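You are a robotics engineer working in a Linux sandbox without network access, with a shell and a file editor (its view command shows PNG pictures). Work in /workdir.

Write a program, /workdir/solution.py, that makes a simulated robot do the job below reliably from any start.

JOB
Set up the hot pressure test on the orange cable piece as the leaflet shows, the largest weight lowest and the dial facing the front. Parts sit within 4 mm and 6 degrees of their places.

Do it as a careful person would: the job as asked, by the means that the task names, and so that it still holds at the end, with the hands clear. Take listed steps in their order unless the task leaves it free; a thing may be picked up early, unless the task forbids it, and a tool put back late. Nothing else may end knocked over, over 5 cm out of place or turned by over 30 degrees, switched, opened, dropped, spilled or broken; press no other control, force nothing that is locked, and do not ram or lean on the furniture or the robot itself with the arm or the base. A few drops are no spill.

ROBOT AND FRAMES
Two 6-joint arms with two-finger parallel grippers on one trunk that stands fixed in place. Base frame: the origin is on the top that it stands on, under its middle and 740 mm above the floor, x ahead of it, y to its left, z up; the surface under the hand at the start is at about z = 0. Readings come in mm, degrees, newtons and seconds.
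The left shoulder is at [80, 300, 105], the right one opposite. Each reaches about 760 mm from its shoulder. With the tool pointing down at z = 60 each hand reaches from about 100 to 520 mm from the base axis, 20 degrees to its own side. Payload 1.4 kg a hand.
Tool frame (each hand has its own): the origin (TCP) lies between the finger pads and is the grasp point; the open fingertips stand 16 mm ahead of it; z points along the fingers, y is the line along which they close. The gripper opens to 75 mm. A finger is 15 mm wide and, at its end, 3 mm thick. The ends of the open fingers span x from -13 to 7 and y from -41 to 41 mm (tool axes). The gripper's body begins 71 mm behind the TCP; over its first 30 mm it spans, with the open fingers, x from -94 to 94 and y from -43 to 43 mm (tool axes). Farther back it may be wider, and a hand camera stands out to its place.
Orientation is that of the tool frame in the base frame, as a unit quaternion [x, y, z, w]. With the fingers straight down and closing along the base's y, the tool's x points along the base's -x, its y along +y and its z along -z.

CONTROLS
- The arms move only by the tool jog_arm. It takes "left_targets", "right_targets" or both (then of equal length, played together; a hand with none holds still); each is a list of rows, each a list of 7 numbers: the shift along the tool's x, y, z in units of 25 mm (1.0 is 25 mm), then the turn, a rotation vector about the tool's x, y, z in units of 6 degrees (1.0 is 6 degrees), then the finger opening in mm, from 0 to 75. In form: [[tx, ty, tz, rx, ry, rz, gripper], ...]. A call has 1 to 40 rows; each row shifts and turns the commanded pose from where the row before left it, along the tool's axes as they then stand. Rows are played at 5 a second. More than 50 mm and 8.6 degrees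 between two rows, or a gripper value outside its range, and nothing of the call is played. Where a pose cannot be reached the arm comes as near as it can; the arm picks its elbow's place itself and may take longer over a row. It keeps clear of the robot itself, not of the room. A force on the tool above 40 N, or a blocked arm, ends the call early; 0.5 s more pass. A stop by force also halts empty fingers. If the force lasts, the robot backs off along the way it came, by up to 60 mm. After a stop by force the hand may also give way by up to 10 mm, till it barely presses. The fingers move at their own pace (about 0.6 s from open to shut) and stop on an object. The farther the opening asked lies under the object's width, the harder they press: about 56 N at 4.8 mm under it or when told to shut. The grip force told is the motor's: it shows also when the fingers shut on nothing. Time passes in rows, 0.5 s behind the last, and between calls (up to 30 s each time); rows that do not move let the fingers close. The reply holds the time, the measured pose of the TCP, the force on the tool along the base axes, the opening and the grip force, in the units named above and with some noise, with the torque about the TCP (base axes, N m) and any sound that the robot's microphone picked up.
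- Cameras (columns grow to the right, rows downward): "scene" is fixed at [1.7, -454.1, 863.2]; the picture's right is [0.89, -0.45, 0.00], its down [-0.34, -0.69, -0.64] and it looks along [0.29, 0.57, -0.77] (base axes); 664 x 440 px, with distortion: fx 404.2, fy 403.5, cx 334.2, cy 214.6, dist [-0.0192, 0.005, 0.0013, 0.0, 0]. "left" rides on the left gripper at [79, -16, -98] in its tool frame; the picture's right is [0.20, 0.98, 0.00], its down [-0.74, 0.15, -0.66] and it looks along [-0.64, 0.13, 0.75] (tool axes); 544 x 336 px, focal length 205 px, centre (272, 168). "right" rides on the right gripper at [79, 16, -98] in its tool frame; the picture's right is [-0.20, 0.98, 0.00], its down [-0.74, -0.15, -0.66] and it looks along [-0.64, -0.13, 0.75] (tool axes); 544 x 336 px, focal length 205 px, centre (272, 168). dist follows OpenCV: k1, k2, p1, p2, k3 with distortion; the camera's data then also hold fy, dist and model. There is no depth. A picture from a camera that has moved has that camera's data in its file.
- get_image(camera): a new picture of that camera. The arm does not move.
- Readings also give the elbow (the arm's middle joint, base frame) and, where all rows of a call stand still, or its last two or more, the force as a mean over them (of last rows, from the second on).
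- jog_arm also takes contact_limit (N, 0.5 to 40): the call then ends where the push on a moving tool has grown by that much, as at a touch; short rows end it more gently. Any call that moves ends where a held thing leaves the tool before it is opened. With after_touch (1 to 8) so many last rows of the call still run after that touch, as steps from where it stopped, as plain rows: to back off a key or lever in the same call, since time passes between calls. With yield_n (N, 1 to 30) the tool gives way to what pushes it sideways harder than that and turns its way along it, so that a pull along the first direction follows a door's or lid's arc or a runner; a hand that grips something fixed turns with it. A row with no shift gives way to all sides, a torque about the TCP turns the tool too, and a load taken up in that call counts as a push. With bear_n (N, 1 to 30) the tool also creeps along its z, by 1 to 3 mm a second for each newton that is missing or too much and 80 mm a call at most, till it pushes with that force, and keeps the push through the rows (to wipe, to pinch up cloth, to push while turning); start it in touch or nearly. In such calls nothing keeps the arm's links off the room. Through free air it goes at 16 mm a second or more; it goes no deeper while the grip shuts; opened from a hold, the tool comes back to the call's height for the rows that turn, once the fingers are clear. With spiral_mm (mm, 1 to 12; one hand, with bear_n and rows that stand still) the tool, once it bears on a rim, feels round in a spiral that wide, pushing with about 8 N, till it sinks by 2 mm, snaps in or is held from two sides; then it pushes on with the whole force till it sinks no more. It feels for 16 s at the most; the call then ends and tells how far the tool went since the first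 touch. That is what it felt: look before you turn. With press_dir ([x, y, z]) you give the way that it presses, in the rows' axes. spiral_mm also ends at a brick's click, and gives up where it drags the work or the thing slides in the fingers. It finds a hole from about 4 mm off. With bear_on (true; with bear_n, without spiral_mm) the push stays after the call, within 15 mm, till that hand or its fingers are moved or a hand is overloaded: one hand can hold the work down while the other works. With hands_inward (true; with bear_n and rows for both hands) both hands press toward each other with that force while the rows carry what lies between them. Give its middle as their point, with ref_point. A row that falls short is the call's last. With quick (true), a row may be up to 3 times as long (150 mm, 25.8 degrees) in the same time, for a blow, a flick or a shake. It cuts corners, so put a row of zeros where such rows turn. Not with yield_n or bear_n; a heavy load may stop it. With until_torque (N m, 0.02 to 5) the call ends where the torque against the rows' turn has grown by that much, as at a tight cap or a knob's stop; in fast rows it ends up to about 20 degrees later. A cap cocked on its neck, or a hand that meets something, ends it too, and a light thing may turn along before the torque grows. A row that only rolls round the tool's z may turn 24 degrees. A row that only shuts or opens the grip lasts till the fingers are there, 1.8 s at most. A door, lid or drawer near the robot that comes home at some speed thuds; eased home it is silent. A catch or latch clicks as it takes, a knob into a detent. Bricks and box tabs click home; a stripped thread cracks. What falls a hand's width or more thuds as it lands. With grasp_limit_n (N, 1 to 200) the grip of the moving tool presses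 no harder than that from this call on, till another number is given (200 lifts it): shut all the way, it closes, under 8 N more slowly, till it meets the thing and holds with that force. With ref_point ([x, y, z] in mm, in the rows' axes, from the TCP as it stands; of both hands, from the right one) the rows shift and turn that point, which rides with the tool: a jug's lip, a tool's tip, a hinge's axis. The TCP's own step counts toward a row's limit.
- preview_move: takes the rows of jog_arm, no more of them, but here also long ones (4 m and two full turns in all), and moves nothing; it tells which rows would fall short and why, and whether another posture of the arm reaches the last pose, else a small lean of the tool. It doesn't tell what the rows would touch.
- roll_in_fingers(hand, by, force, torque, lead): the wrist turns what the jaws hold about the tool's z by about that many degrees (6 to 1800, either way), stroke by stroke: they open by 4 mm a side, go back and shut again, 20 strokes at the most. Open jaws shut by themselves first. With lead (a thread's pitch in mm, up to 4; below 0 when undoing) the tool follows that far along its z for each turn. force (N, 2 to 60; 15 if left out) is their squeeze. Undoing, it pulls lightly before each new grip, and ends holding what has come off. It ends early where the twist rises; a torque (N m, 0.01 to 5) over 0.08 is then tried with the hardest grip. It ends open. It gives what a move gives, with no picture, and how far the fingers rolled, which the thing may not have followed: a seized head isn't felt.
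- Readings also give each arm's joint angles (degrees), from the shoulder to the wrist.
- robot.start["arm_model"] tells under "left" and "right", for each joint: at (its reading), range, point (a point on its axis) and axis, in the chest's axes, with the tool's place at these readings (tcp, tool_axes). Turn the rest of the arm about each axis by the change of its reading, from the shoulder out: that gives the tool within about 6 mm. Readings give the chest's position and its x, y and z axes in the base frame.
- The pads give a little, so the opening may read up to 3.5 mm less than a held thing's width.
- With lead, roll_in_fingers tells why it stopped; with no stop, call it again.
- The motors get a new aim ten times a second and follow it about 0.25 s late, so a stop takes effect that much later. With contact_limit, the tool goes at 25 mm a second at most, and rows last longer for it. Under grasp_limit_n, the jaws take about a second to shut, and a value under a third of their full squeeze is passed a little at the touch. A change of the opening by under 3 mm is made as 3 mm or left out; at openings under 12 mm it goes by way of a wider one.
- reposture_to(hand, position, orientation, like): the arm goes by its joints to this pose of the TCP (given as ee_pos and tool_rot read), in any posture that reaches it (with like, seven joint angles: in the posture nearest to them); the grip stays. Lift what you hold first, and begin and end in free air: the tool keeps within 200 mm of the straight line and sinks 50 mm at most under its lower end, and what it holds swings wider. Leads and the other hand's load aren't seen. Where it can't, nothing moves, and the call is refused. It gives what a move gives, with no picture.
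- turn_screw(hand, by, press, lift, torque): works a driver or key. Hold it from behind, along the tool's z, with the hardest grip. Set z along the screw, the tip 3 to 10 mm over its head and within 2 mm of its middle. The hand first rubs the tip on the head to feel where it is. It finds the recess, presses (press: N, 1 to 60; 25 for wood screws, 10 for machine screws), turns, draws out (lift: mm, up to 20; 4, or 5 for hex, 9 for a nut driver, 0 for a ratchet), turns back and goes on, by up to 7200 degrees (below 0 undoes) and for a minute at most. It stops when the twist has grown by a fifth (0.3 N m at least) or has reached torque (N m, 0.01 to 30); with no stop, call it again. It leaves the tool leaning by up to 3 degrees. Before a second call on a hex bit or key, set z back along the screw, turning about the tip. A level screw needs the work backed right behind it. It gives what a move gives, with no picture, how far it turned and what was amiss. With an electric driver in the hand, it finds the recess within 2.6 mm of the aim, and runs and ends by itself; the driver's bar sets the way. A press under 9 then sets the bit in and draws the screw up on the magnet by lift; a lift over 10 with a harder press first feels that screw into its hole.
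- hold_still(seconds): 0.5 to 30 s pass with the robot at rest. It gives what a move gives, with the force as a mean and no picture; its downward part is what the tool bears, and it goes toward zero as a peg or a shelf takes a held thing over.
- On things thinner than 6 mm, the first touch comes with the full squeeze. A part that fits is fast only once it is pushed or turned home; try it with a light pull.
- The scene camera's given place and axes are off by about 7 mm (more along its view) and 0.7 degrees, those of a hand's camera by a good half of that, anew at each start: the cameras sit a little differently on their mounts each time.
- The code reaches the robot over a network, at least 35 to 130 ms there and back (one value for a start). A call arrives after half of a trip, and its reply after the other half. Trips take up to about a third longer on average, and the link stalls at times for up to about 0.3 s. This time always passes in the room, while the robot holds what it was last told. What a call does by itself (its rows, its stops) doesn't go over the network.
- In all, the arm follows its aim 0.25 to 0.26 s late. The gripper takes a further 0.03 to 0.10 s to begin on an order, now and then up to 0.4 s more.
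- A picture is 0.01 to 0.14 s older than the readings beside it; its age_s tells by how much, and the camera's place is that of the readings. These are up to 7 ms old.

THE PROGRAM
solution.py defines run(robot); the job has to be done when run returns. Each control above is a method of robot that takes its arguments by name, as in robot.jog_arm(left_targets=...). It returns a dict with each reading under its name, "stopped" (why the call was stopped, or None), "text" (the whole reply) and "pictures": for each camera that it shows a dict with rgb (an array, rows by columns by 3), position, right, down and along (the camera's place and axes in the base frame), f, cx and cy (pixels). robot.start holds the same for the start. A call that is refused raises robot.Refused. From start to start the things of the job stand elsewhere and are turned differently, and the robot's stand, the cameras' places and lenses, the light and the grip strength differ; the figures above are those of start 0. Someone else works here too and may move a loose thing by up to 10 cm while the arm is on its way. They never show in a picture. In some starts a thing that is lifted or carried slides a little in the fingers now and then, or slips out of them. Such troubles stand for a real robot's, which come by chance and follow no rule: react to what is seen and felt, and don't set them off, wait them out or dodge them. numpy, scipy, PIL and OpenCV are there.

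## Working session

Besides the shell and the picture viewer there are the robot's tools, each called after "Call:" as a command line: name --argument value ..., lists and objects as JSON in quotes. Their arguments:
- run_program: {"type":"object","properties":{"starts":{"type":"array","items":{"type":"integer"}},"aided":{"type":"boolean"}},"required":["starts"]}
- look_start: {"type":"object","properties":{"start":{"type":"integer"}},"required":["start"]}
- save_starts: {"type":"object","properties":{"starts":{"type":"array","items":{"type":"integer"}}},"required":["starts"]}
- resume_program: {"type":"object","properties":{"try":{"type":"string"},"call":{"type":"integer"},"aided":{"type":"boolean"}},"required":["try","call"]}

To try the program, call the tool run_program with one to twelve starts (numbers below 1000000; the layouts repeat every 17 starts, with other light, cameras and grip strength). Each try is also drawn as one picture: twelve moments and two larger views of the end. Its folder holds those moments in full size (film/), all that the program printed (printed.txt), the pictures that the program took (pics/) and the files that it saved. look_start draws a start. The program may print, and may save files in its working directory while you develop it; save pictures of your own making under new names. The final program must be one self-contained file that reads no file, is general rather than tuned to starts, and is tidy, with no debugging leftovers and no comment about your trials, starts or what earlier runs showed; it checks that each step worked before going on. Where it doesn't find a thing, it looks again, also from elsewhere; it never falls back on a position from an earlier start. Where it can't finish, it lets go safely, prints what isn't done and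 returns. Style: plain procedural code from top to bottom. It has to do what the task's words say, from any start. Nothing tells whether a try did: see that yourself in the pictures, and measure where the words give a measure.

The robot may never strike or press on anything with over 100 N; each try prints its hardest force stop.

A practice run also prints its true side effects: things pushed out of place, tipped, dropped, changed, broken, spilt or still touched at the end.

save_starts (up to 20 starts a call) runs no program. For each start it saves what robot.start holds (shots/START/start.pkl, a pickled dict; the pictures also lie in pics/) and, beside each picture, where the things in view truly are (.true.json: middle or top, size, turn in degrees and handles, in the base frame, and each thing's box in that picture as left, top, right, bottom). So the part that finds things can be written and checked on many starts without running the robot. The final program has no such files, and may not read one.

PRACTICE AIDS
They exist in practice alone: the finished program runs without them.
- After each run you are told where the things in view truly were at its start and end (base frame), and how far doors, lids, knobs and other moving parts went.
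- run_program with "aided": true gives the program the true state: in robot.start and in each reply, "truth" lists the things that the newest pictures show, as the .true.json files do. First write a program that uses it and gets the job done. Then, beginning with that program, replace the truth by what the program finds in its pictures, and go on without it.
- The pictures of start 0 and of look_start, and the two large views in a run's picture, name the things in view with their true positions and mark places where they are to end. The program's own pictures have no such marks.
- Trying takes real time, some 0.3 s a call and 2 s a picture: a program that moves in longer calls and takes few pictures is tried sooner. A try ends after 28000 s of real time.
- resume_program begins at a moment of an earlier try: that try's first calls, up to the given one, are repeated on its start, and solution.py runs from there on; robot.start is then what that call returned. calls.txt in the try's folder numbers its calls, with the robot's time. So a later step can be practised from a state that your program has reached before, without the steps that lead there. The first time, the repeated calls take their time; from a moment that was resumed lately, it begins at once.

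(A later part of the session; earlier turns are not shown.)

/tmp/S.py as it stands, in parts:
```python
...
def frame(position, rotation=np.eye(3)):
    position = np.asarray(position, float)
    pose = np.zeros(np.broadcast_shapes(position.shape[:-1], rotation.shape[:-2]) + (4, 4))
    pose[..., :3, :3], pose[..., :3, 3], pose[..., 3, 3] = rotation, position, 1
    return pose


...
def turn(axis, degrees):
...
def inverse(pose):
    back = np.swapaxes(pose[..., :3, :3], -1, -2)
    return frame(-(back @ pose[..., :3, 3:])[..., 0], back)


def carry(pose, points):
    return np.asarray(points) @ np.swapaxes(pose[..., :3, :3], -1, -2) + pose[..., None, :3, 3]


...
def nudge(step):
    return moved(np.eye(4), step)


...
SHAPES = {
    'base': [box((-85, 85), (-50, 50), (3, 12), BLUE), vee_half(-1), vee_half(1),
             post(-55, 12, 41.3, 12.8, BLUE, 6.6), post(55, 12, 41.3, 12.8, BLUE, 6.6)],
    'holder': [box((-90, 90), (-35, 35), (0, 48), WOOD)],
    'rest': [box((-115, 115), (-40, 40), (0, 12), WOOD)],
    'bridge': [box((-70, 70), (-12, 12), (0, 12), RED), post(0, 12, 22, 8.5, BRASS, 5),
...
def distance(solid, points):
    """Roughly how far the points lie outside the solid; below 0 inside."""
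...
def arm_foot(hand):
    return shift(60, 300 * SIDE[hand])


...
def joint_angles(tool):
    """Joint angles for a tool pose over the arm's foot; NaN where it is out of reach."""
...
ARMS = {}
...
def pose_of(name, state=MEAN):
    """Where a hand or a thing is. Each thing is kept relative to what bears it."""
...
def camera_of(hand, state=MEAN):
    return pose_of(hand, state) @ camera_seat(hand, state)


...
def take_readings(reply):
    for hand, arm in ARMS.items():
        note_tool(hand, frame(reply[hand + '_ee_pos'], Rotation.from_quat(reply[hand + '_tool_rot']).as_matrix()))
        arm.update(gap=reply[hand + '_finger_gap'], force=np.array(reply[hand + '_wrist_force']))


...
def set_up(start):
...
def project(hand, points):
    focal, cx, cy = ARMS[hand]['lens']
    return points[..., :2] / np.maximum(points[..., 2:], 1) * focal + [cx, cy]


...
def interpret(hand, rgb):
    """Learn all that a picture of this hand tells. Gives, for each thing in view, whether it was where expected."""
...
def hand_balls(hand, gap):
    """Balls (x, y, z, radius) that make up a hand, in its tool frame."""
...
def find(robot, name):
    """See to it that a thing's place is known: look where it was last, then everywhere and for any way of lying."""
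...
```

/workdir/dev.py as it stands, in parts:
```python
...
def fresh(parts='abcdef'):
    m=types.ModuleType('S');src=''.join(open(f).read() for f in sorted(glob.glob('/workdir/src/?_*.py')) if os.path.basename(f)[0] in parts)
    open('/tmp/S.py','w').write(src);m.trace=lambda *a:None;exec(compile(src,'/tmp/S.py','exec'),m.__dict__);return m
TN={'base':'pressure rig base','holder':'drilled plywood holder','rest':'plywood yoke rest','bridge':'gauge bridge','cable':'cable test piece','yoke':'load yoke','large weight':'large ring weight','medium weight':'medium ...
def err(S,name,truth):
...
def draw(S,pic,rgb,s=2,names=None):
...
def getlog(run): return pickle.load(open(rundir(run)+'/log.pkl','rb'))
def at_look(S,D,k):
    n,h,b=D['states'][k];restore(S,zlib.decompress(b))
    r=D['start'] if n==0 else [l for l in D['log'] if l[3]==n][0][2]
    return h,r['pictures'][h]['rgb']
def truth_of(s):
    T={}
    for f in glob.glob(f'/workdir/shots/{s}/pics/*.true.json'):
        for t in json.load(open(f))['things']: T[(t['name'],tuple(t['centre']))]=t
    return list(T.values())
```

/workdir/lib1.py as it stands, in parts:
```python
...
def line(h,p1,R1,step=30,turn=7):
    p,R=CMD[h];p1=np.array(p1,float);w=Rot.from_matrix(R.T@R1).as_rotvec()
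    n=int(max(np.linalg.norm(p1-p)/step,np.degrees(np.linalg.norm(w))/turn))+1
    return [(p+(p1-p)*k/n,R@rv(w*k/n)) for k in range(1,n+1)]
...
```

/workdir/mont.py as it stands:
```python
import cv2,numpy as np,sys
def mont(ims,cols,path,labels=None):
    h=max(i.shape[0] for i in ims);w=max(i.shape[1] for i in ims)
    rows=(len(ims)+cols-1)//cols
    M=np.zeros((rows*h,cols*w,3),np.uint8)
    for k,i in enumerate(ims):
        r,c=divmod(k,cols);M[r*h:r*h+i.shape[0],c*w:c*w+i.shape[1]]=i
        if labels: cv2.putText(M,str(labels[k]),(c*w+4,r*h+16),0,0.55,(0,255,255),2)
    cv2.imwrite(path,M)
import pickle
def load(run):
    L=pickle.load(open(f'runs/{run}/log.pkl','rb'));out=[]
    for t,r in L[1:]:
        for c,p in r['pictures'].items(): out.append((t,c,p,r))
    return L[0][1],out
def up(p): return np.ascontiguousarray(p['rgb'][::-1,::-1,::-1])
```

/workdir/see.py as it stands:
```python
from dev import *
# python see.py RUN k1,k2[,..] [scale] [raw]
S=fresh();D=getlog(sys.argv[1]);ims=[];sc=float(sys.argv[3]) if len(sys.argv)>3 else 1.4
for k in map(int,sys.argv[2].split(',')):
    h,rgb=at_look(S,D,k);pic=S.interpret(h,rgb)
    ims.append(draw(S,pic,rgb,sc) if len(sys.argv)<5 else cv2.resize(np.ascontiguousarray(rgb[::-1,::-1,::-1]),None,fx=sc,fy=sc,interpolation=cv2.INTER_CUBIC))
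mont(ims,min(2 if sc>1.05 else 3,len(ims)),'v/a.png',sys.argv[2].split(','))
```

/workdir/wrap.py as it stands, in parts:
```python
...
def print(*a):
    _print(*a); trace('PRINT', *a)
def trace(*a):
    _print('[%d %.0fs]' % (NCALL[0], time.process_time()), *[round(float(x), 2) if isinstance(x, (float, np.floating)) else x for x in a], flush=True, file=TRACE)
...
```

View /workdir/v/a.png

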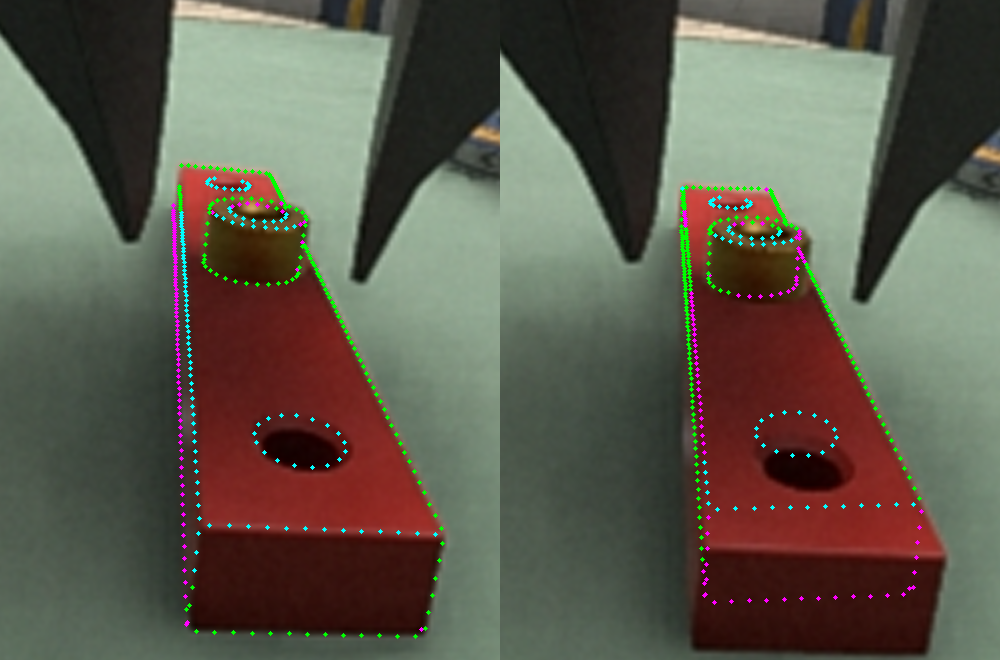

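```bash
cd /workdir; export OMP_NUM_THREADS=1; awk -F'[[ ]' '$2>=100 && $2<=228' runs/016_start5/trace.txt | sed -E 's/ (bas|hol|res|bri|cab|lar|med|sma|gau|out|inn)[-+?][0-9]+\/[0-9]+//g' | cut -c1-150
```

```text
[101 23s]    look 28 r
[101 23s] seated? cable [-1.8 -0.  -1.9 -0.2  1.2 -0.2]
[101 24s] direct yoke 20 -946.26
[101 25s] via 93.21 -946.26 [170.   42.9  11.4]
[101 25s] plan yoke right 10 None lean 0.62
[104 26s]    look 29 r yok+70/338
[104 26s] pick yoke off [-70.9 -18.    4.8  -2.    0.3   1.2] to go [-66.6 -16.7 -59.4  -1.6  -0.2   1.1]
[105 27s] direct yoke 20 -946.29
[105 28s] via 95.77 -946.29 [188.6  47.8  11.4]
[105 28s] plan yoke right 10 None lean 2.53
[107 28s]    look 30 r yok+78/331
[107 28s] pick yoke off [-2.   0.4  0.6  0.  -0.3 -0.4] to go [ -0.8  -3.5 -64.7  -0.6  -0.9   0.1]
[110 29s]    look 31 r yok+61/508
[110 29s] pick yoke off [-2.1  0.4  0.8  0.1 -0.5 -0.4] to go [-0.3  0.5 -0.8  0.3 -0.3 -0.2]
[111 29s] gap 9.0 10
[113 30s]    look 32 r yok+70/467
[113 30s] lay yoke 24.3 [188.6  47.8  11.4]
[116 32s]    look 33 r yok+73/467
[120 32s]    lag [-0.4  1.6  2.7] [0.2 4.2 2.6]
[121 32s]    lag [-0.2  1.2  2.4] [-1.4 -1.6  2.6]
[125 32s]    look 34 r yok+74/317
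[125 33s] direct yoke 20 -946.43
[125 34s] via 94.26 108.83 [170.   57.3   0. ]
[125 34s] plan yoke right 10 None lean 20.32
[128 35s]    look 35 r yok+79/295
[128 35s] pick yoke off [-0.2 -0.1  0.2 -0.4 -0.4 -0.1] to go [ 15.5  -4.  -48.6  -0.1   0.1  -0.3]
[133 36s]    look 36 r yok+69/423
[133 36s] pick yoke off [-0.2 -0.1  0.2 -0.4 -0.5 -0.1] to go [ 0.5 -1.7 -1.3  0.1 -0.1  0. ]
[136 36s] gap 9.3 10
[138 36s]    look 37 r yok+77/391
[140 37s]    look 38 r yok+78/391
[140 37s] lay yoke 26.9 [170.   57.3   0. ]
[143 38s]    look 39 r yok+92/460
[153 39s]    look 40 r yok+89/108
[153 39s] direct yoke 20 -946.32
[153 41s] via 98.68 102.38 [347.3 300.    0. ]
[153 41s] plan yoke left 10 None lean 16.2
[157 43s]    look 41 l yok?55/332
[157 43s] pick yoke off [ 0.7 -0.2  0.1  0.   0.  -0.1] to go [ -5.2  18.4 -60.2   0.   -0.2  -0.7]
[160 45s]    look 42 l yok+75/382
[160 45s] pick yoke off [  2.2 -36.7   1.2 177.3   3.4  -1.4] to go [ -1.7  88.6 -21.1 177.2   3.1  -1.3]
[161 45s] direct yoke 19 -946.26
[161 46s] via 97.8 102.17 [419.  216.4   0. ]
[161 46s] plan yoke left 10 None lean 34.74
[163 47s]    look 43 l yok+86/254
[163 47s] pick yoke off [-1.3 -0.   0.  -0.   0.   0.4] to go [-25.8 -38.4 -61.9   0.    0.6   0.5]
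[167 47s]    look 44 l yok+77/393
[167 47s] pick yoke off [-1.6  0.1  0.  -0.2  0.   0.4] to go [ 0.7 -0.3 -0.8 -0.  -0.2 -0.1]
[168 47s] gap 9.3 10
[170 47s]    look 45 l yok+83/359
[172 47s]    look 46 l yok+83/359
[174 48s]    look 47 l yok+83/358
[174 48s] lay yoke 26.87 [419.  216.4   0. ]
[176 48s]    look 48 l yok+93/356
[183 48s]    lag [ 0.4 -0.5  1.3] [-1.5  1.2  0.2]
[187 49s]    look 49 l yok-29/233
[189 50s]    look 50 l yok+76/161
[189 50s] direct yoke 16 60.84
[189 51s] via 99.23 105.22 [176.4  81.    0. ]
[189 51s] plan yoke left 10 None lean 43.08
[192 52s]    look 51 l yok+76/162
[192 52s] pick yoke off [-0.7  1.   0.3 -0.2  0.1 -0. ] to go [ 40.3 -22.5 -58.6   0.4   1.1   0.1]
[200 52s]    look 52 l yok+84/159
[200 52s] pick yoke off [-0.2  0.6  0.4 -0.3 -0.1 -0.2] to go [-1.3 -1.2 -1.3 -0.1 -0.1 -0.2]
[202 52s] gap 0.0 10
[206 52s]    look 53 l yok+76/134
[206 53s] direct yoke 16 61.69
[206 54s] via 96.85 108.36 [157.3  70.    0. ]
[206 54s] plan yoke left 10 None lean 45.31
[208 55s]    look 54 l yok+76/161
[208 55s] pick yoke off [ 0.  -0.1  0.1  0.1  0.   0. ] to go [ 50.4 -15.1 -55.2  -0.1   0.1  -0.1]
[211 55s]       strayed yoke [0. 0. 0.] 59.28 49.34 0.78
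[211 55s]    look 55 l yok+78/173
[211 55s] pick yoke off [ 0.8  0.8  0.1  0.  -1.1  1.3] to go [-0.4 -0.4 -2.2 -0.1 -1.2  1.4]
[212 55s] gap 0.0 10
[216 56s]    look 56 l yok+64/148
[216 56s] direct yoke 16 -946.35
[216 58s] via 95.29 105.2 [176.4  81.    0. ]
[216 58s] plan yoke left 10 None lean 29.26
[218 58s]    look 57 l yok+70/156
[218 58s] pick yoke off [-0.3  0.   0.3 -0.1  0.1 -0.1] to go [ 31.5 -16.6 -64.6   0.2  -0.1  -0. ]
[221 59s]    look 58 l yok+70/144
[221 59s] pick yoke off [-0.1 -0.4  0.4 -0.2  0.1 -0.4] to go [-1.3 -0.7 -1.  -0.1  0.3 -0.2]
[223 59s] gap 0.0 10
[227 60s]    look 59 l yok+75/136
[227 60s] direct yoke 16 -946.37
[227 61s] via 95.54 105.46 [286.4 231.    0. ]
[227 61s] plan yoke left 10 None lean 46.16
```

```bash
cd /workdir; export OMP_NUM_THREADS=1; python see.py 016_start5 31,39,40,41,42,48,49,50,52 0.78
```

```text
(no output)
```

View /workdir/v/a.png

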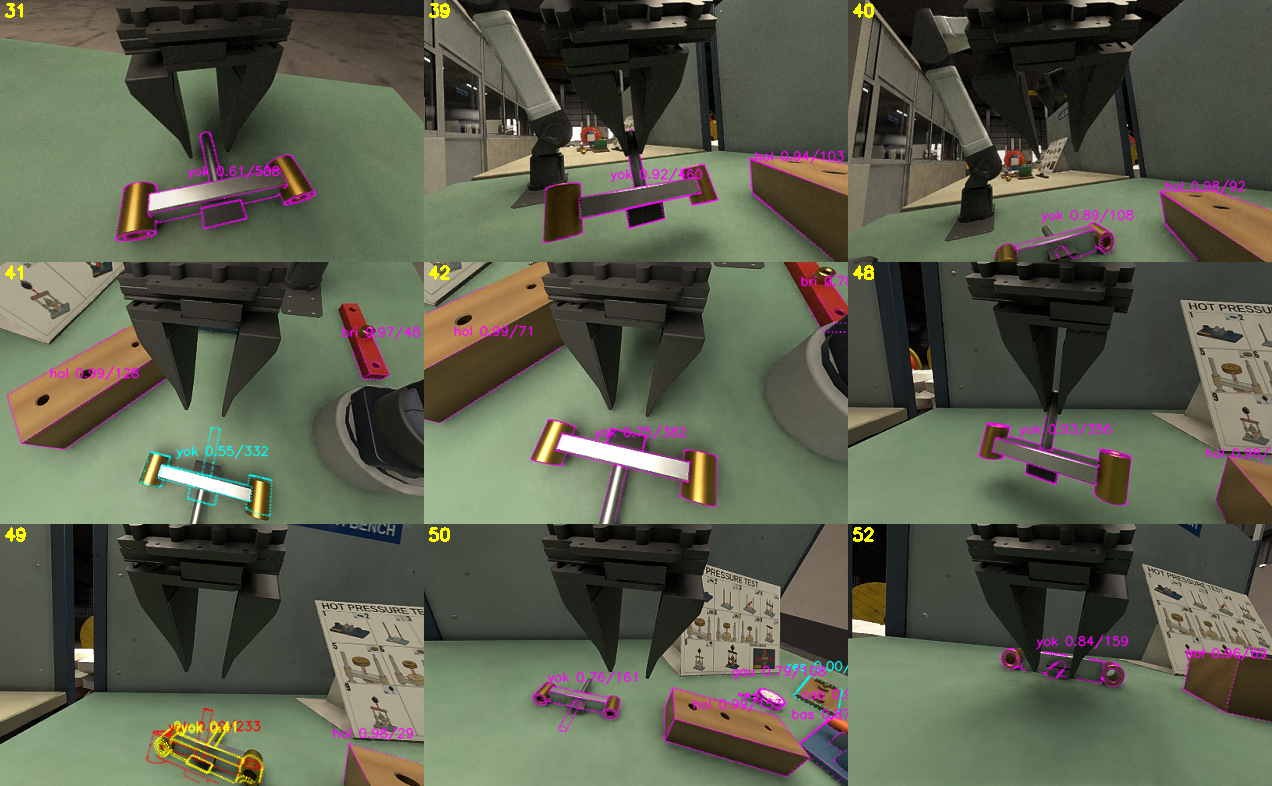

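```bash
cd /workdir; export OMP_NUM_THREADS=1; cat > tt.sh <<'E'
#!/bin/bash
# tt.sh RUN a b [keep regex of names]
k=${4:-xxx}
awk -F'[[ ]' -v a=$2 -v b=$3 '$2>=a && $2<=b' runs/$1/trace.txt | python -c "
import sys,re
for l in sys.stdin:
    l=re.sub(r' ([a-z]{3})[-+?]\d+/\d+',lambda m:m.group(0) if re.match('$k',m.group(1)) else '',l.rstrip())
    print(re.sub(r' +',' ',re.sub(r' \d+s\]',']',l))[:150])"
E
chmod +x tt.sh; ./tt.sh 016_start9 326 380 'gau|bri'; echo; ./tt.sh 016_start11 293 312 'gau'; cat calls.py
```

```text
[326] look 75 r gau+75/197
[326] direct gauge 1015 97.15
[326] plan gauge right 53 base lean 29.55
[329] look 76 r bri+77/18 gau+83/215
[329] pick gauge off [-0.1 0.3 0.4 0.1 -0. 0.1] to go [ 16.8 -31.8 -65.7 -0.2 0.5 0.4]
[332] look 77 r gau+71/302
[332] pick gauge off [-0.1 0.3 0.5 0.1 -0. 0.2] to go [ 0.4 -0.7 0.8 -0.2 -0.1 0.2]
[333] gap 52.2 53
[335] look 78 r gau+79/255
[335] insert gauge merit 25.22
[337] look 79 r bri+99/47 gau+76/254
[340] watch [-31.6 -73.1 283.6] [-0.2 -0.9 -0.4] [ 1. -0.1 -0. ]
[341] look 80 l
[341] over [-0.9 2.4 16.8 -0.2 2. 0.4]
[346] look 81 l
[347] look 82 r bri+85/63 gau+73/259
[347] over [ 0.3 -0.2 10.3 -0. 0.3 0.2]
[354] lag [ 0.3 -0.2 0. ] [1.1 2.7 0.4]
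[355] look 83 l
[355] entered [ 0.4 -0.2 0. ]
[356] lag [2.1 0.1 3.3] [0.4 2.3 0.6]
[357] lag [1.9 0.9 0.5] [0.7 2. 1.5]
[358] look 84 l
[358] down [ 1.9 0.9 -0.5 0.8 -0.8 -0.3] [0.7 2. 1.5]
[362] look 85 r bri+86/144 gau+85/192
[362] seated? gauge [ 1.6 0.7 -0.5 0.2 -0.3 -0.6]
[368] PRINT The left arm stopped: stopped in row 6 (left hand): the force on the tool passed its limit at 40 N (the readings are from after the stop);
[371] strayed gauge [-0. 0.1 6. ] 27.51 20.11 0.81
[371] look 86 r bri+91/132 gau+81/81
[373] seated? outer rod [ 0.2 -0.5 -2.7 -0.2 0.3 0.1]
[373] seated? inner rod [ 0. 0. -2.3 -0.2 0.3 -0.1]
[373] seated? cable [-1.4 0.2 -0.2 0.2 0.8 0.5]
[373] seated? yoke [ 0.6 0.4 -0.5 -0. -0.9 -0. ]
[373] seated? large weight [ 0.1 0.7 -0.5 -0.3 0. -0.2]
[373] seated? medium weight [-0.5 0.8 -0.7 -0.9 0.2 -0. ]
[373] seated? small weight [-0.5 0.2 -0.6 -1.2 -0.1 0.1]
[373] seated? bridge [1.4 0.2 0. 0.2 0.5 0.1]
[373] seated? gauge [ 1.4 0.4 0.3 -1.1 -0.5 -0.4]
[373] PRINT The test is set up.
[373] end

[295] strayed bridge [-0. -0. 6.] 7.15 -0.3 0.97
[295] look 77 r gau+89/196
[295] direct gauge 1035 91.3
[295] plan gauge right 53 base lean 29.9
[298] look 78 r gau+85/222
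[298] pick gauge off [ 0.1 0.1 0.4 -0.2 -0.2 0.3] to go [-35.6 18.6 -64.8 -0.5 -0. 0.6]
[300] PRINT The right arm has met something.
[301] direct gauge 1038 82.83
[301] plan gauge right 53 base lean 29.61
[303] look 79 r gau+82/218
[303] pick gauge off [ 0.1 0. 0.2 -0.1 -0.1 0.2] to go [-33.5 18.6 -65.1 -0.2 -0.1 0.5]
[306] PRINT The right arm has met something.
[307] direct gauge 1038 79.51
[307] via 91.78 77.2 [240. 540. 10.]
[307] plan gauge right 53 base lean 9.48
[309] look 80 r gau+85/229
[309] pick gauge off [-0.1 0.1 -0. -0.2 -0.1 0.1] to go [-12.6 6. -73. -0. -0. -0. ]
from dev import *
S=fresh();D=getlog(sys.argv[1]);a,b=map(int,sys.argv[2:4])
for n,k,r,i in D['log']:
    if a<=i<=b:
        if n=='get_image': print(i,'image',k);continue
        h='left' if 'left_targets' in k else 'right';R=np.array(k[h+'_targets'])
        print(i,h[0],len(R),'sum',(R[:,:6].sum(0)*[25,25,25,6,6,6]).round(1),'g%.0f'%R[-1,6],'->',np.array(r[h+'_ee_pos']),'q',np.array(r[h+'_joint angles']).round()[[0,1,3,4,5,6]] if h+'_joint angles' in r else '','F',np.array(r[h+'_wrist_force']).round(),r[h+'_finger_gap'],*[x[-110:] for x in r['text'].split('\n') if 'reach' in x or 'sound' in x.lower() or 'stop' in x])
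```

```bash
cd /workdir; export OMP_NUM_THREADS=1; python calls.py 016_start9 363 370 | cut -c1-260; python calls.py 016_start11 299 306 | cut -c1-260; python - <<'E'
from dev import *
D=getlog('016_start9')
for n,k,r,i in D['log']:
    if i in (362,367,368): print(i,r['right_ee_pos'],r['left_ee_pos'],r['right_elbow'],r['left_elbow'],r['right_joint angles'],r['left_joint angles'])
    if i==368: print(r['text'][:900])
E
cat runs/016_start9/calls.txt | sed -n 366,371p | cut -c1-200; ls runs/016_start9/film
```

```text
363 r 25 sum [ -60.9 -404.5  112.8   25.4   39.1   23.8] g63 -> [ 205.7 -422.   259.1] q [-41. -23.  91.  85.  89.  -0.] F [ 2. -1.  1.] 63.0
364 l 40 sum [ 227.3 -221.   -13.2    1.    45.9 -105.9] g73 -> [166.3 256.7  97.2] q [  4.  -2. 124.  88.  89.  49.] F [-2.  1. -1.] 72.9  far as the arm can: row 2 (row 2: joint 4 at its end (1 is at the shoulder); short by 6.0 mm and 4.0 degrees)
365 l 28 sum [ 11.  -18.8  16.2  33.1  28.5   0.2] g73 -> [166.7 257.8  97.1] q [  3.  -2. 124.  88.  89.  49.] F [-1. -0.  1.] 72.9 far as the arm can: row 1 (row 1: joint 4 at its end (1 is at the shoulder); short by 15.0 mm and 7.0 degrees)
366 l 40 sum [ -96.5  -22.6 -111.7  -19.8  -31.2   65.5] g73 -> [167.  257.7  96.9] q [  3.  -2. 124.  88.  89.  49.] F [-0. -0.  1.] 72.9 far as the arm can: row 1 (row 1: joint 4 at its end (1 is at the shoulder); short by 16.0 mm and 7.0 degrees)
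367 l 33 sum [-59.7 167.6 -69.6   1.3  13.6 -99. ] g73 -> [166.1 257.   96.1] q [  3.  -2. 124.  88.  89.  50.] F [-0. -1.  1.] 72.9 far as the arm can: row 1 (row 1: joint 4 at its end (1 is at the shoulder); short by 10.0 mm and 6.0 degrees)
368 l 23 sum [-15.4  27.4 -36.4  -1.4   3.2 -14.9] g73 -> [120.1 161.2  57.2] q [ 17.  15. 136.  79.  62.  69.] F [-1.  0.  0.] 72.9 ed as far as the arm can: row 6 (row 6: the arm would meet the robot's body; short by 22.0 mm and 6.0 degrees) stops so far: 1,
369 l 21 sum [ -91.1   64.8 -258.2   21.6  -69.2   73.2] g73 -> [249.1 300.5 261.5] q [  0. -23.  91.  86.  90.   0.] F [-1. -0. -1.] 72.9 stops so far: 1, the hardest at 40 N
370 r 31 sum [ 226.7  475.8 -101.1  -39.6  -14.6   -2.8] g63 -> [221.   98.2 273.7] q [ 81.  13.  66.  71. 138.  92.] F [ 0. -2. -3.] 63.0 stops so far: 1, the hardest at 40 N
299 r 9 sum [ 4.3 -1.6 56.2  0.1 -0.9 -0.8] g73 -> [ 255.2 -181.7   38. ] q [ 11.  20. 113.  69.  70.  36.] F [ 2.  0. -1.] 73.3
300 r 4 sum [-1.  -2.  23.7  0.8  0.7  0.3] g73 -> [ 252.7 -176.6   30.6] q [ 11.  20. 115.  66.  69.  37.] F [ 1. -4. 11.] 73.1
301 r 9 sum [ -3.6   1.1 -78.7   0.1  -0.2   0.1] g73 -> [ 279.  -194.8   86.1] q [  8.  20. 101.  82.  72.  34.] F [-2.  0. -0.] 73.3
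302 r 4 sum [ 0.3  2.5  1.5  0.2 -0.4 -0.6] g73 -> [ 279.8 -194.    84.8] q [  8.  21. 100.  82.  72.  34.] F [-3. -1.  0.] 73.3
303 image {'camera': 'right'}
304 r 8 sum [ 4.6 -1.2 54.5 -0.6 -0.  -0.1] g73 -> [ 255.4 -180.3   37.3] q [ 11.  20. 113.  69.  71.  36.] F [ 2. -0.  0.] 73.3
305 r 4 sum [-0.8 -2.2 23.   0.7  0.6  0.3] g73 -> [ 253.  -177.7   29.4] q [ 11.  20. 115.  66.  70.  37.] F [ 1. -2. 10.] 73.1
306 r 3 sum [-0.4 -1.7  3.6  0.8 -0.   0.1] g73 -> [ 252.9 -177.4   28.6] q [ 12.  19. 116.  65.  70.  37.] F [ 2. -4. 12.] 73.1
366 622.5 s jog_arm
367 623.4 s jog_arm
368 625.2 s jog_arm
369 630.1 s jog_arm
370 636.9 s jog_arm
371 637.0 s get_image
00_0s.png
01_36s.png
02_68s.png
03_95s.png
04_122s.png
05_156s.png
06_216s.png
07_276s.png
08_346s.png
09_439s.png
10_542s.png
11_646s.pngTraceback (most recent call last):
  File "<stdin>", line 4, in <module>
KeyError: 'right_ee_pos'
```

```bash
cd /workdir; export OMP_NUM_THREADS=1; python - <<'E'
from dev import *
D=getlog('016_start9')
for n,k,r,i in D['log']:
    if i in (364,365): print(i,r['stopped'],r['text'][:1300],'\n')
    if i in range(338,341) and n=='jog_arm' and 'left_targets' in k: print(i,r['left_joint angles'])
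import collections
c=collections.Counter()
for d in sorted(glob.glob('runs/01[56]_*')):
    D=getlog(d[5:])
    for n,k,r,i in D['log']:
        for x in r['text'].split('\n'):
            if 'short by' in x: print(d[5:],i,len(list(k.values())[0]),x[x.find('row'):][:170])
E
python see.py 016_start11 78,79 1.15
```

```text
338 [3.6, -7.7, 0.0, 124.7, 86.9, 91.9, 39.0]
339 [3.6, -7.7, 0.0, 124.7, 86.9, 91.9, 39.0]
340 [3.6, -7.7, 0.0, 124.7, 86.9, 91.9, 39.0]
364 None time_s: 620.7
left_ee_pos: [166.3, 256.7, 97.2]
left_tool_rot: [-0.374, 0.893, 0.101, -0.227]
left_wrist_force: [-2.0, 0.6, -0.7]
left_torque: [0.01, -0.03, -0.05]
left_finger_gap: 72.9
left_gripper_force: 0.1
left_joint angles: [3.6, -2.4, 0.0, 123.6, 87.6, 88.8, 48.8]
left_elbow: [69.1, 299.0, 368.8]
left hand out of reach, approached as far as the arm can: row 2 (row 2: joint 4 at its end (1 is at the shoulder); short by 6.0 mm and 4.0 degrees)
right_ee_pos: [205.7, -422.0, 259.0]
right_tool_rot: [0.339, 0.913, -0.068, 0.216]
right_wrist_force: [2.1, -0.3, 0.9]
right_torque: [-0.02, -0.01, 0.02]
right_finger_gap: 63.0
right_gripper_force: 0.1
right_joint angles: [-41.2, -22.9, 0.0, 91.3, 85.4, 88.6, -0.2]
right_elbow: [-1.8, -246.0, 348.1]
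left joints allow a turn about the tool's z of: [110.0, 0.0]
chest position: [0.0, -0.0, 104.9]
chest axes: [[1.0, 0.0, 0.0], [0.0, 1.0, 0.0], [0.0, 0.0, 1.0]] 

365 None time_s: 621.6
left_ee_pos: [166.7, 257.8, 97.1]
left_tool_rot: [-0.378, 0.892, 0.1, -0.228]
left_wrist_force: [-0.6, -0.2, 0.7]
left_torque: [0.0, -0.01, -0.04]
left_finger_gap: 72.9
left_gripper_force: 0.0
left_joint angles: [3.1, -2.4, 0.0, 123.6, 87.6, 88.8, 48.8]
left_elbow: [69.1, 299.0, 368.8]
left hand out of reach, approached as far as the arm can: row 1 (row 1: joint 4 at its end (1 is at the shoulder); short by 15.0 mm and 7.0 degrees)
right_ee_pos: [205.6, -422.0, 259.0]
right_tool_rot: [0.339, 0.913, -0.068, 0.216]
right_wrist_force: [1.0, -0.1, 2.7]
right_torque: [0.0, -0.01, -0.05]
right_finger_gap: 63.0
right_gripper_force: 0.1
right_joint angles: [-41.2, -22.9, 0.0, 91.3, 85.4, 88.5, -0.2]
right_elbow: [-1.8, -246.0, 348.1]
left joints allow a turn about the tool's z of: [110.0, 0.0]
chest position: [0.0, -0.0, 104.9]
chest axes: [[1.0, 0.0, 0.0], [0.0, 1.0, 0.0], [0.0, 0.0, 1.0]] 

015_start10 396 9 row 7 (row 7: the arm would meet the other arm; short by 5.0 mm and 0.0 degrees)
016_start11 242 4 row 2 (row 2: the arm would meet the robot's body; short by 8.0 mm and 0.0 degrees)
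016_start9 286 22 row 15 (row 15: joint 4 at its end (1 is at the shoulder); short by 12.0 mm and 2.0 degrees)
016_start9 287 15 row 13 (row 13: joint 4 at its end (1 is at the shoulder); short by 22.0 mm and 5.0 degrees)
016_start9 288 10 row 1 (row 1: joint 4 at its end (1 is at the shoulder); short by 12.0 mm and 3.0 degrees)
016_start9 289 17 row 2 (row 2: joint 4 at its end (1 is at the shoulder); short by 19.0 mm and 6.0 degrees)
016_start9 290 22 row 1 (row 1: joint 4 at its end (1 is at the shoulder); short by 10.0 mm and 2.0 degrees)
016_start9 291 16 row 1 (row 1: joint 4 at its end (1 is at the shoulder); short by 38.0 mm and 7.0 degrees)
016_start9 292 16 row 12 (row 12: joint 4 at its end (1 is at the shoulder); short by 22.0 mm and 4.0 degrees)
016_start9 293 15 row 2 (row 2: the arm would meet the robot's body; short by 7.0 mm and 1.0 degrees)
016_start9 294 25 row 1 (row 1: the arm would meet the robot's body; short by 32.0 mm and 8.0 degrees)
016_start9 295 22 row 1 (row 1: the arm would meet the robot's body; short by 36.0 mm and 7.0 degrees)
016_start9 296 20 row 1 (row 1: joint 4 at its end (1 is at the shoulder); short by 22.0 mm and 8.0 degrees)
016_start9 297 21 row 1 (row 1: the arm would meet the robot's body; short by 32.0 mm and 8.0 degrees)
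016_start9 298 19 row 1 (row 1: the arm would meet the robot's body; short by 37.0 mm and 7.0 degrees)
016_start9 299 25 row 1 (row 1: the arm would meet the robot's body; short by 22.0 mm and 7.0 degrees)
016_start9 313 20 row 1 (row 1: the arm would meet the robot's body; short by 35.0 mm and 7.0 degrees)
016_start9 314 27 row 1 (row 1: the arm would meet the robot's body; short by 28.0 mm and 7.0 degrees)
016_start9 315 28 row 1 (row 1: the arm would meet the robot's body; short by 37.0 mm and 8.0 degrees)
016_start9 316 20 row 1 (row 1: the arm would meet the robot's body; short by 36.0 mm and 7.0 degrees)
016_start9 338 22 row 1 (row 1: the arm would meet the robot's body; short by 25.0 mm and 8.0 degrees)
016_start9 339 40 row 1 (row 1: joint 4 at its end (1 is at the shoulder); short by 25.0 mm and 8.0 degrees)
016_start9 364 40 row 2 (row 2: joint 4 at its end (1 is at the shoulder); short by 6.0 mm and 4.0 degrees)
016_start9 365 28 row 1 (row 1: joint 4 at its end (1 is at the shoulder); short by 15.0 mm and 7.0 degrees)
016_start9 366 40 row 1 (row 1: joint 4 at its end (1 is at the shoulder); short by 16.0 mm and 7.0 degrees)
016_start9 367 33 row 1 (row 1: joint 4 at its end (1 is at the shoulder); short by 10.0 mm and 6.0 degrees)
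016_start9 368 23 row 6 (row 6: the arm would meet the robot's body; short by 22.0 mm and 6.0 degrees)
```

View /workdir/v/a.png

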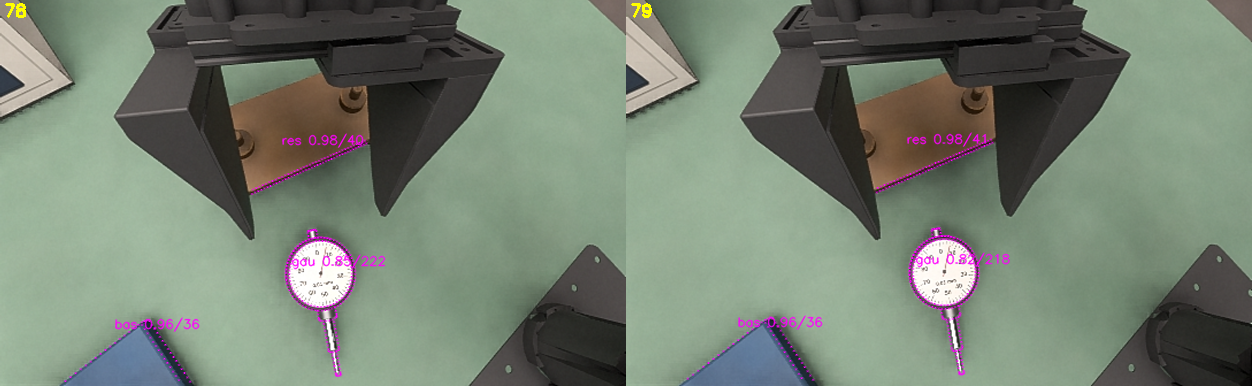

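```bash
cd /workdir; export OMP_NUM_THREADS=1; python calls.py 016_start9 276 288 | cut -c1-150; python - <<'E'
from dev import *
import zlib
S=fresh();D=getlog('016_start9')
print(D['start']['arm_model']['left']['joints'] if 'joints' in D['start']['arm_model']['left'] else D['start']['arm_model']['left'])
# exact command integration
from scipy.spatial.transform import Rotation
S.set_up(D['start']);C={h:S.ARMS[h]['reading'].copy() for h in S.SIDE}
for n,k,r,i in D['log']:
    if n!='jog_arm':continue
    h='left' if 'left_targets' in k else 'right';R=np.array(k[h+'_targets']);qs=[]
    for row in R: C[h]=C[h]@S.nudge(row[:6]*S.ROW_UNITS);qs.append(S.joint_angles(S.inverse(S.arm_foot(h))@C[h]))
    S.take_readings(r)
    if h=='left' and (i%25<2 or 274<i<288): print(i,len(R),'cmd-read',qs[-1]-S.ARMS[h]['q'],'max q3',np.nanmax(np.array(qs)[:,3]))
    if i==286: print(np.array(qs)[::2].round(1),S.ARMS[h]['q']);break
E
```

```text
276 image {'camera': 'left'}
277 l 5 sum [ 4.9  3.5 28.  -0.8  0.9 -0.5] g73 -> [192.  117.2  39.8] q [ 45.   6. 119.  60.  85.  32.] F [0. 0. 2.] 72.9
278 l 4 sum [ 1.7  0.5 20.8 -0.2  0.3 -0.1] g73 -> [201.  106.7  28.7] q [ 45.   6. 121.  54.  85.  32.] F [-1.  1.  5.] 72.9
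279 l 4 sum [ 8.   4.9  2.9 -1.3  2.1 -0. ] g73 -> [200.7 106.7  28.3] q [ 45.   6. 121.  54.  85.  32.] F [-1.  3.  5.] 72.9
280 l 4 sum [ 4.9  3.2  3.2 -0.9  1.4 -0.1] g73 -> [200.7 106.6  27.7] q [ 45.   6. 122.  54.  85.  32.] F [-1.  3.  6.] 72.9
281 l 4 sum [ 4.9  3.1  2.9 -0.9  1.4 -0.1] g73 -> [200.4 106.6  27.3] q [ 45.   6. 122.  54.  85.  32.] F [-0.  3.  7.] 72.9
282 l 4 sum [ 4.7  3.1  2.9 -1.   1.3 -0.2] g73 -> [200.3 106.8  25.7] q [ 45.   7. 122.  53.  85.  32.] F [-0.  2.  8.] 72.9
283 l 4 sum [ 4.8  2.8  2.4 -0.7  1.3 -0.2] g73 -> [198.8 107.6  23.9] q [ 45.   7. 122.  53.  85.  32.] F [0. 3. 8.] 72.9
284 l 7 sum [ -4.3  -0.3 -50.6   0.1  -0.7   0.5] g73 -> [182.2 129.   53.6] q [ 45.   8. 116.  68.  86.  31.] F [-0.  1.  0.] 72.9
285 r 4 sum [0. 0. 0. 0. 0. 0.] g73 -> [ 204.6 -421.   259.3] q [-40. -23.  91.  86.  90.   0.] F [0. 0. 1.] 72.9
286 l 22 sum [ -79.9  293.4 -195.1   -6.6  -37.4  -49.9] g73 -> [241.5 323.7 201.2] q [ -6. -15.  99.  88.  96.  15.] F [-0. -1. -2.] 72.9 r as the ar
287 l 15 sum [ -0.4  66.7  -6.2  -5.6  -1.3 -18.3] g73 -> [225.  364.7 195.7] q [-17. -16. 101.  87. 100.  18.] F [ 0. -0. -1.] 72.9 r as the arm can:
288 l 10 sum [  23.  -123.9  -18.8   13.1   -2.2   38.2] g73 -> [225.3 346.7 188.2] q [-12. -16. 103.  87.  99.  19.] F [-1.  2.  0.] 72.9 far as the 
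{'at': [0.45, 25.21, 0.0, 76.09, 79.61, 89.56, 0.55], 'range': [[-148.0, 173.0], [-88.0, 118.0], [0.0, 0.0], [2.0, 175.0], [-88.0, 88.0], [2.0, 178.0], [-118.0, 118.0]], 'point': [[60.0, 300.0, -40.9], [80.0, 299.8, 0.0], [80.0, 299.8, 0.0], [192.4, 298.9, 238.9], [444.4, 297.0, 249.7], [482.8, 296.7, 175.1], [442.7, 296.7, 140.5]], 'axis': [[0.0, 0.0, -1.0], [0.0079, 1.0, 0.0], [0.0, 0.0, 0.0], [0.0079, 1.0, 0.0], [0.0079, 1.0, 0.0], [0.9998, -0.0079, -0.0158], [0.0158, 0.0076, 0.9998]], 'slides': [False, False, False, False, False, False, False], 'tcp': [396.6, 295.6, 10.2], 'tool_axes': [[-0.9999, -0.0017, 0.0158], [-0.0018, 1.0, -0.0076], [-0.0158, -0.0076, -0.9998]]}
1 15 cmd-read [ 0.01 -0.64 -0.33 -0.22 -0.14 -0.06] max q3 86.88596664924108
25 3 cmd-read [ 0.06  0.33 -1.32  0.53 -0.05  0.01] max q3 72.80598656388867
50 9 cmd-read [-0.17  0.78 -0.15  0.08 -0.03 -0.28] max q3 66.88252899193483
51 4 cmd-read [-0.19  0.59  0.08 -0.12  0.21 -0.12] max q3 56.23101060052356
75 11 cmd-read [-0.21 -0.44 -0.7   0.45  0.24 -0.35] max q3 60.52156187971154
125 2 cmd-read [-0.12 -1.31 -0.92 -1.57  1.05  0.01] max q3 59.01144374789202
126 2 cmd-read [-0.11 -1.22 -0.93 -1.44  1.15  0.05] max q3 59.15723633870353
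200 2 cmd-read [ 0.23 -0.87  0.75 -0.94 -0.25  0.18] max q3 74.1571691231261
201 2 cmd-read [ 0.17 -0.87  0.26 -0.66 -0.12 -0.01] max q3 73.99984240413366
275 20 cmd-read [-0.23  0.89 -0.94 -0.39  0.03 -0.38] max q3 85.4234783851783
277 5 cmd-read [-0.33  0.94  0.44 -0.3   0.15 -0.54] max q3 63.861067009619745
278 4 cmd-read [-0.57  2.67  1.92  1.16  0.03 -0.4 ] max q3 58.00531556007037
279 4 cmd-read [-0.62  3.28  2.34  2.58 -0.01 -0.26] max q3 56.30612707569122
280 4 cmd-read [-0.68  3.95  2.65  3.39 -0.02 -0.24] max q3 56.81339229358299
281 4 cmd-read [-0.8   4.5   3.02  4.06  0.13 -0.39] max q3 57.39157451083548
282 4 cmd-read [-0.84  4.6   3.56  4.63  0.13 -0.63] max q3 57.962487891374934
283 4 cmd-read [-0.79  4.97  3.61  5.46  0.08 -0.68] max q3 58.53428071508698
284 7 cmd-read [-0.11  1.54 -0.09  2.18  0.17  0.09] max q3 69.85250094973142
286 22 cmd-read [ 23.48  -4.63 -15.21   3.57   6.11   8.28] max q3 91.22102735292607
[[-45.1   6.2 119.6  74.   -4.5 -31.7]
 [-45.1  -2.7 122.4  80.1  -4.5 -31.8]
 [-39.8  -7.6 120.5  83.5  -3.3 -30. ]
 [-29.8  -8.9 115.9  84.4  -1.2 -26.6]
 [-20.  -10.4 111.2  85.4   0.7 -23.4]
 [-10.4 -11.9 106.4  86.4   2.6 -20.1]
 [ -1.2 -13.5 101.4  87.4   4.5 -16.9]
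 [  7.9 -15.1  96.4  88.4   6.5 -13.8]
 [ 16.6 -16.8  91.3  89.5   8.6 -10.7]
 [ 25.  -18.5  86.1  90.6  10.8  -7.8]
 [ 29.1 -19.4  83.6  91.2  12.   -6.4]] [  5.61 -14.72  98.77  87.66   5.85 -14.67]
```

```bash
cd /workdir; export OMP_NUM_THREADS=1; ./tt.sh 016_start9 272 286 gau; grep -h "commanded" runs/*/printed.txt | head -2 | cut -c1-420; python - <<'E'
from dev import *
import zlib
S=fresh();D=getlog('016_start9')
k=[i for i,s in enumerate(D['states']) if s[0]==276][0];print(k)
h,rgb=at_look(S,D,k);pic=S.interpret(h,rgb);cv2.imwrite('v/a.png',draw(S,pic,rgb,1.6))
r=[l[2] for l in D['log'] if l[3]==279][0];S.take_readings(r)
B=S.hand_balls('left',73);P=S.carry(S.pose_of('left'),B[:,:3]);print(S.pose_of('left')[:3,3],S.pose_of('left')[:3,2])
for n in S.THINGS:
    d=np.min([S.distance(s,S.carry(S.inverse(S.pose_of(n)),P)) for s in S.SHAPES[n]],0)-B[:,3]
    if d.min()<25: print(n,d.min(),B[d.argmin()],P[d.argmin()])
print('table',(P[:,2]-B[:,3]).min())
E
```

```text
[272] look 69 r gau+80/116
[272] seated? bridge [ 1.7 0.5 -0.7 0.6 0.2 0.3]
[272] direct gauge 1024 83.33
[272] plan gauge left 53 base lean 8.89
[276] look 70 l gau+70/267
[276] pick gauge off [-0.2 0.2 -0.1 0. 0.1 0.4] to go [ -7.5 2. -45.4 0.6 0.4 0.6]
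[284] direct gauge 1015 84.61
[284] plan gauge right 53 base lean 9.02
stopped in row 17 (right hand): the force on the tool changed by as much as was asked; the commanded pose now lies on the row's line, as far along as the tool got
touch t 71.3 cmd [ 302.3 -421.5   15.2] err [0. 0. 0.] dq [0. 0. 0. 0. 0. 0.] F [0.8, -1.3, 0.8] stopped in row 17 (right hand): the force on the tool changed by as much as was asked; the commanded pose now lies on the row's line, as far along as the tool got
70
[200.1  111.86  26.28] [-0.09 -0.03 -1.  ]
inner rod 4.754643382061062 [-80.  -48.5 -82.   15. ] [277.45  52.92 103.85]
bridge 21.067060450218307 [ -44.    0. -115.   34.] [253.34 108.07 137.24]
yoke -0.8287406541051663 [-80.  -48.5 -82.   15. ] [277.45  52.92 103.85]
gauge 1.797317204247591 [ 6.5 36.5  5.   0. ] [199.55 148.74  20.04]
table 7.387461753476842
```

View /workdir/v/a.png

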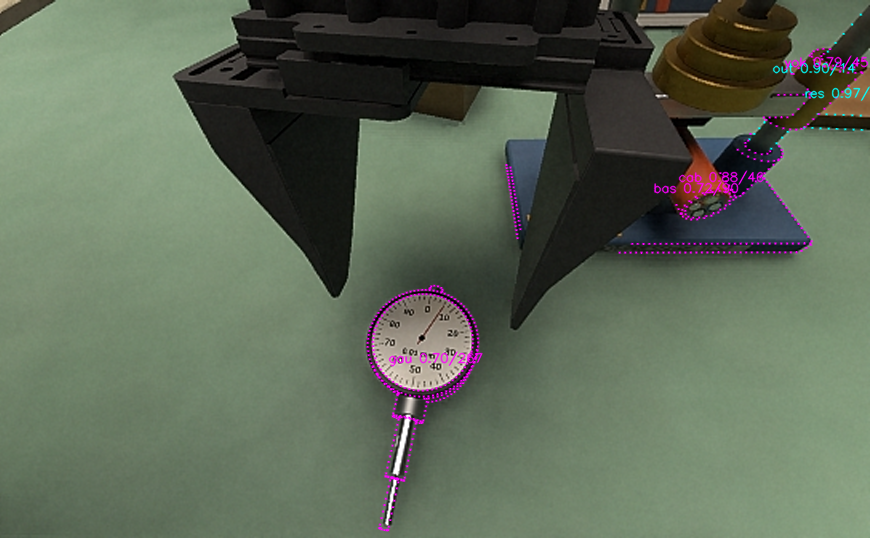

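```bash
cd /workdir; export OMP_NUM_THREADS=1; cat > t2.py <<'E'
from dev import *
S=fresh();ims=[]
for run,k in (('016_start6',1),('016_start6',26),('016_start6',38)):
    D=getlog(run);h,rgb=at_look(S,D,k);pic=S.interpret(h,rgb)
    row=[]
    for z in (20,34):
        g=np.dstack(np.meshgrid(np.arange(-130,130,.5),np.arange(-50,50,.5),[z]))
        uv=np.float32(S.project(h,S.carry(S.inverse(S.camera_of(h))@S.pose_of('rest'),g)))
        im=cv2.remap(np.ascontiguousarray(rgb[...,::-1]),uv[...,0],uv[...,1],cv2.INTER_CUBIC)
        for x in range(-120,121,20): cv2.line(im,((x+130)*2,95),((x+130)*2,105),(0,255,255),1);cv2.putText(im,str(x),((x+130)*2-12,195),0,.33,(255,255,255))
        ims.append(im)
    print(S.inverse(S.pose_of('rest'))@S.pose_of('cable')[:,3])
mont(ims,2,'v/a.png')
for s in range(17):
    T={t['name']:t for t in truth_of(s)}
    try:
        r,c=T['plywood yoke rest'],T['cable test piece'];print(s,S.carry(S.inverse(S.frame(r['centre'])@S.turn('z',r['yaw'])),[c['centre']]).round(),c['yaw']-r['yaw'],end='|')
    except KeyError: pass
E
python t2.py
```

```text
[-87.93   1.14  29.35   1.  ]
[-88.13   0.86  30.94   1.  ]
[-88.09   0.77  30.8    1.  ]
0 [[88. -0. 14.]] 90.0|1 [[88. -0. 14.]] 90.0|2 [[88.  0. 14.]] 90.0|3 [[87. -0. 14.]] 90.0|4 [[88. -0. 14.]] -270.0|5 [[88.  1. 14.]] 90.0|6 [[87. -1. 14.]] 90.0|7 [[87. -0. 14.]] 90.0|8 [[88.  0. 14.]] 90.0|9 [[88. -0. 14.]] 90.0|10 [[88.  1. 14.]] 90.0|11 [[88.  1. 14.]] 90.0|12 [[87. -0. 14.]] 90.0|13 [[88.  0. 14.]] 90.0|14 [[88.  1. 14.]] 90.0|15 [[88.  1. 14.]] 90.0|16 [[88. -0. 14.]] 90.0|
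```

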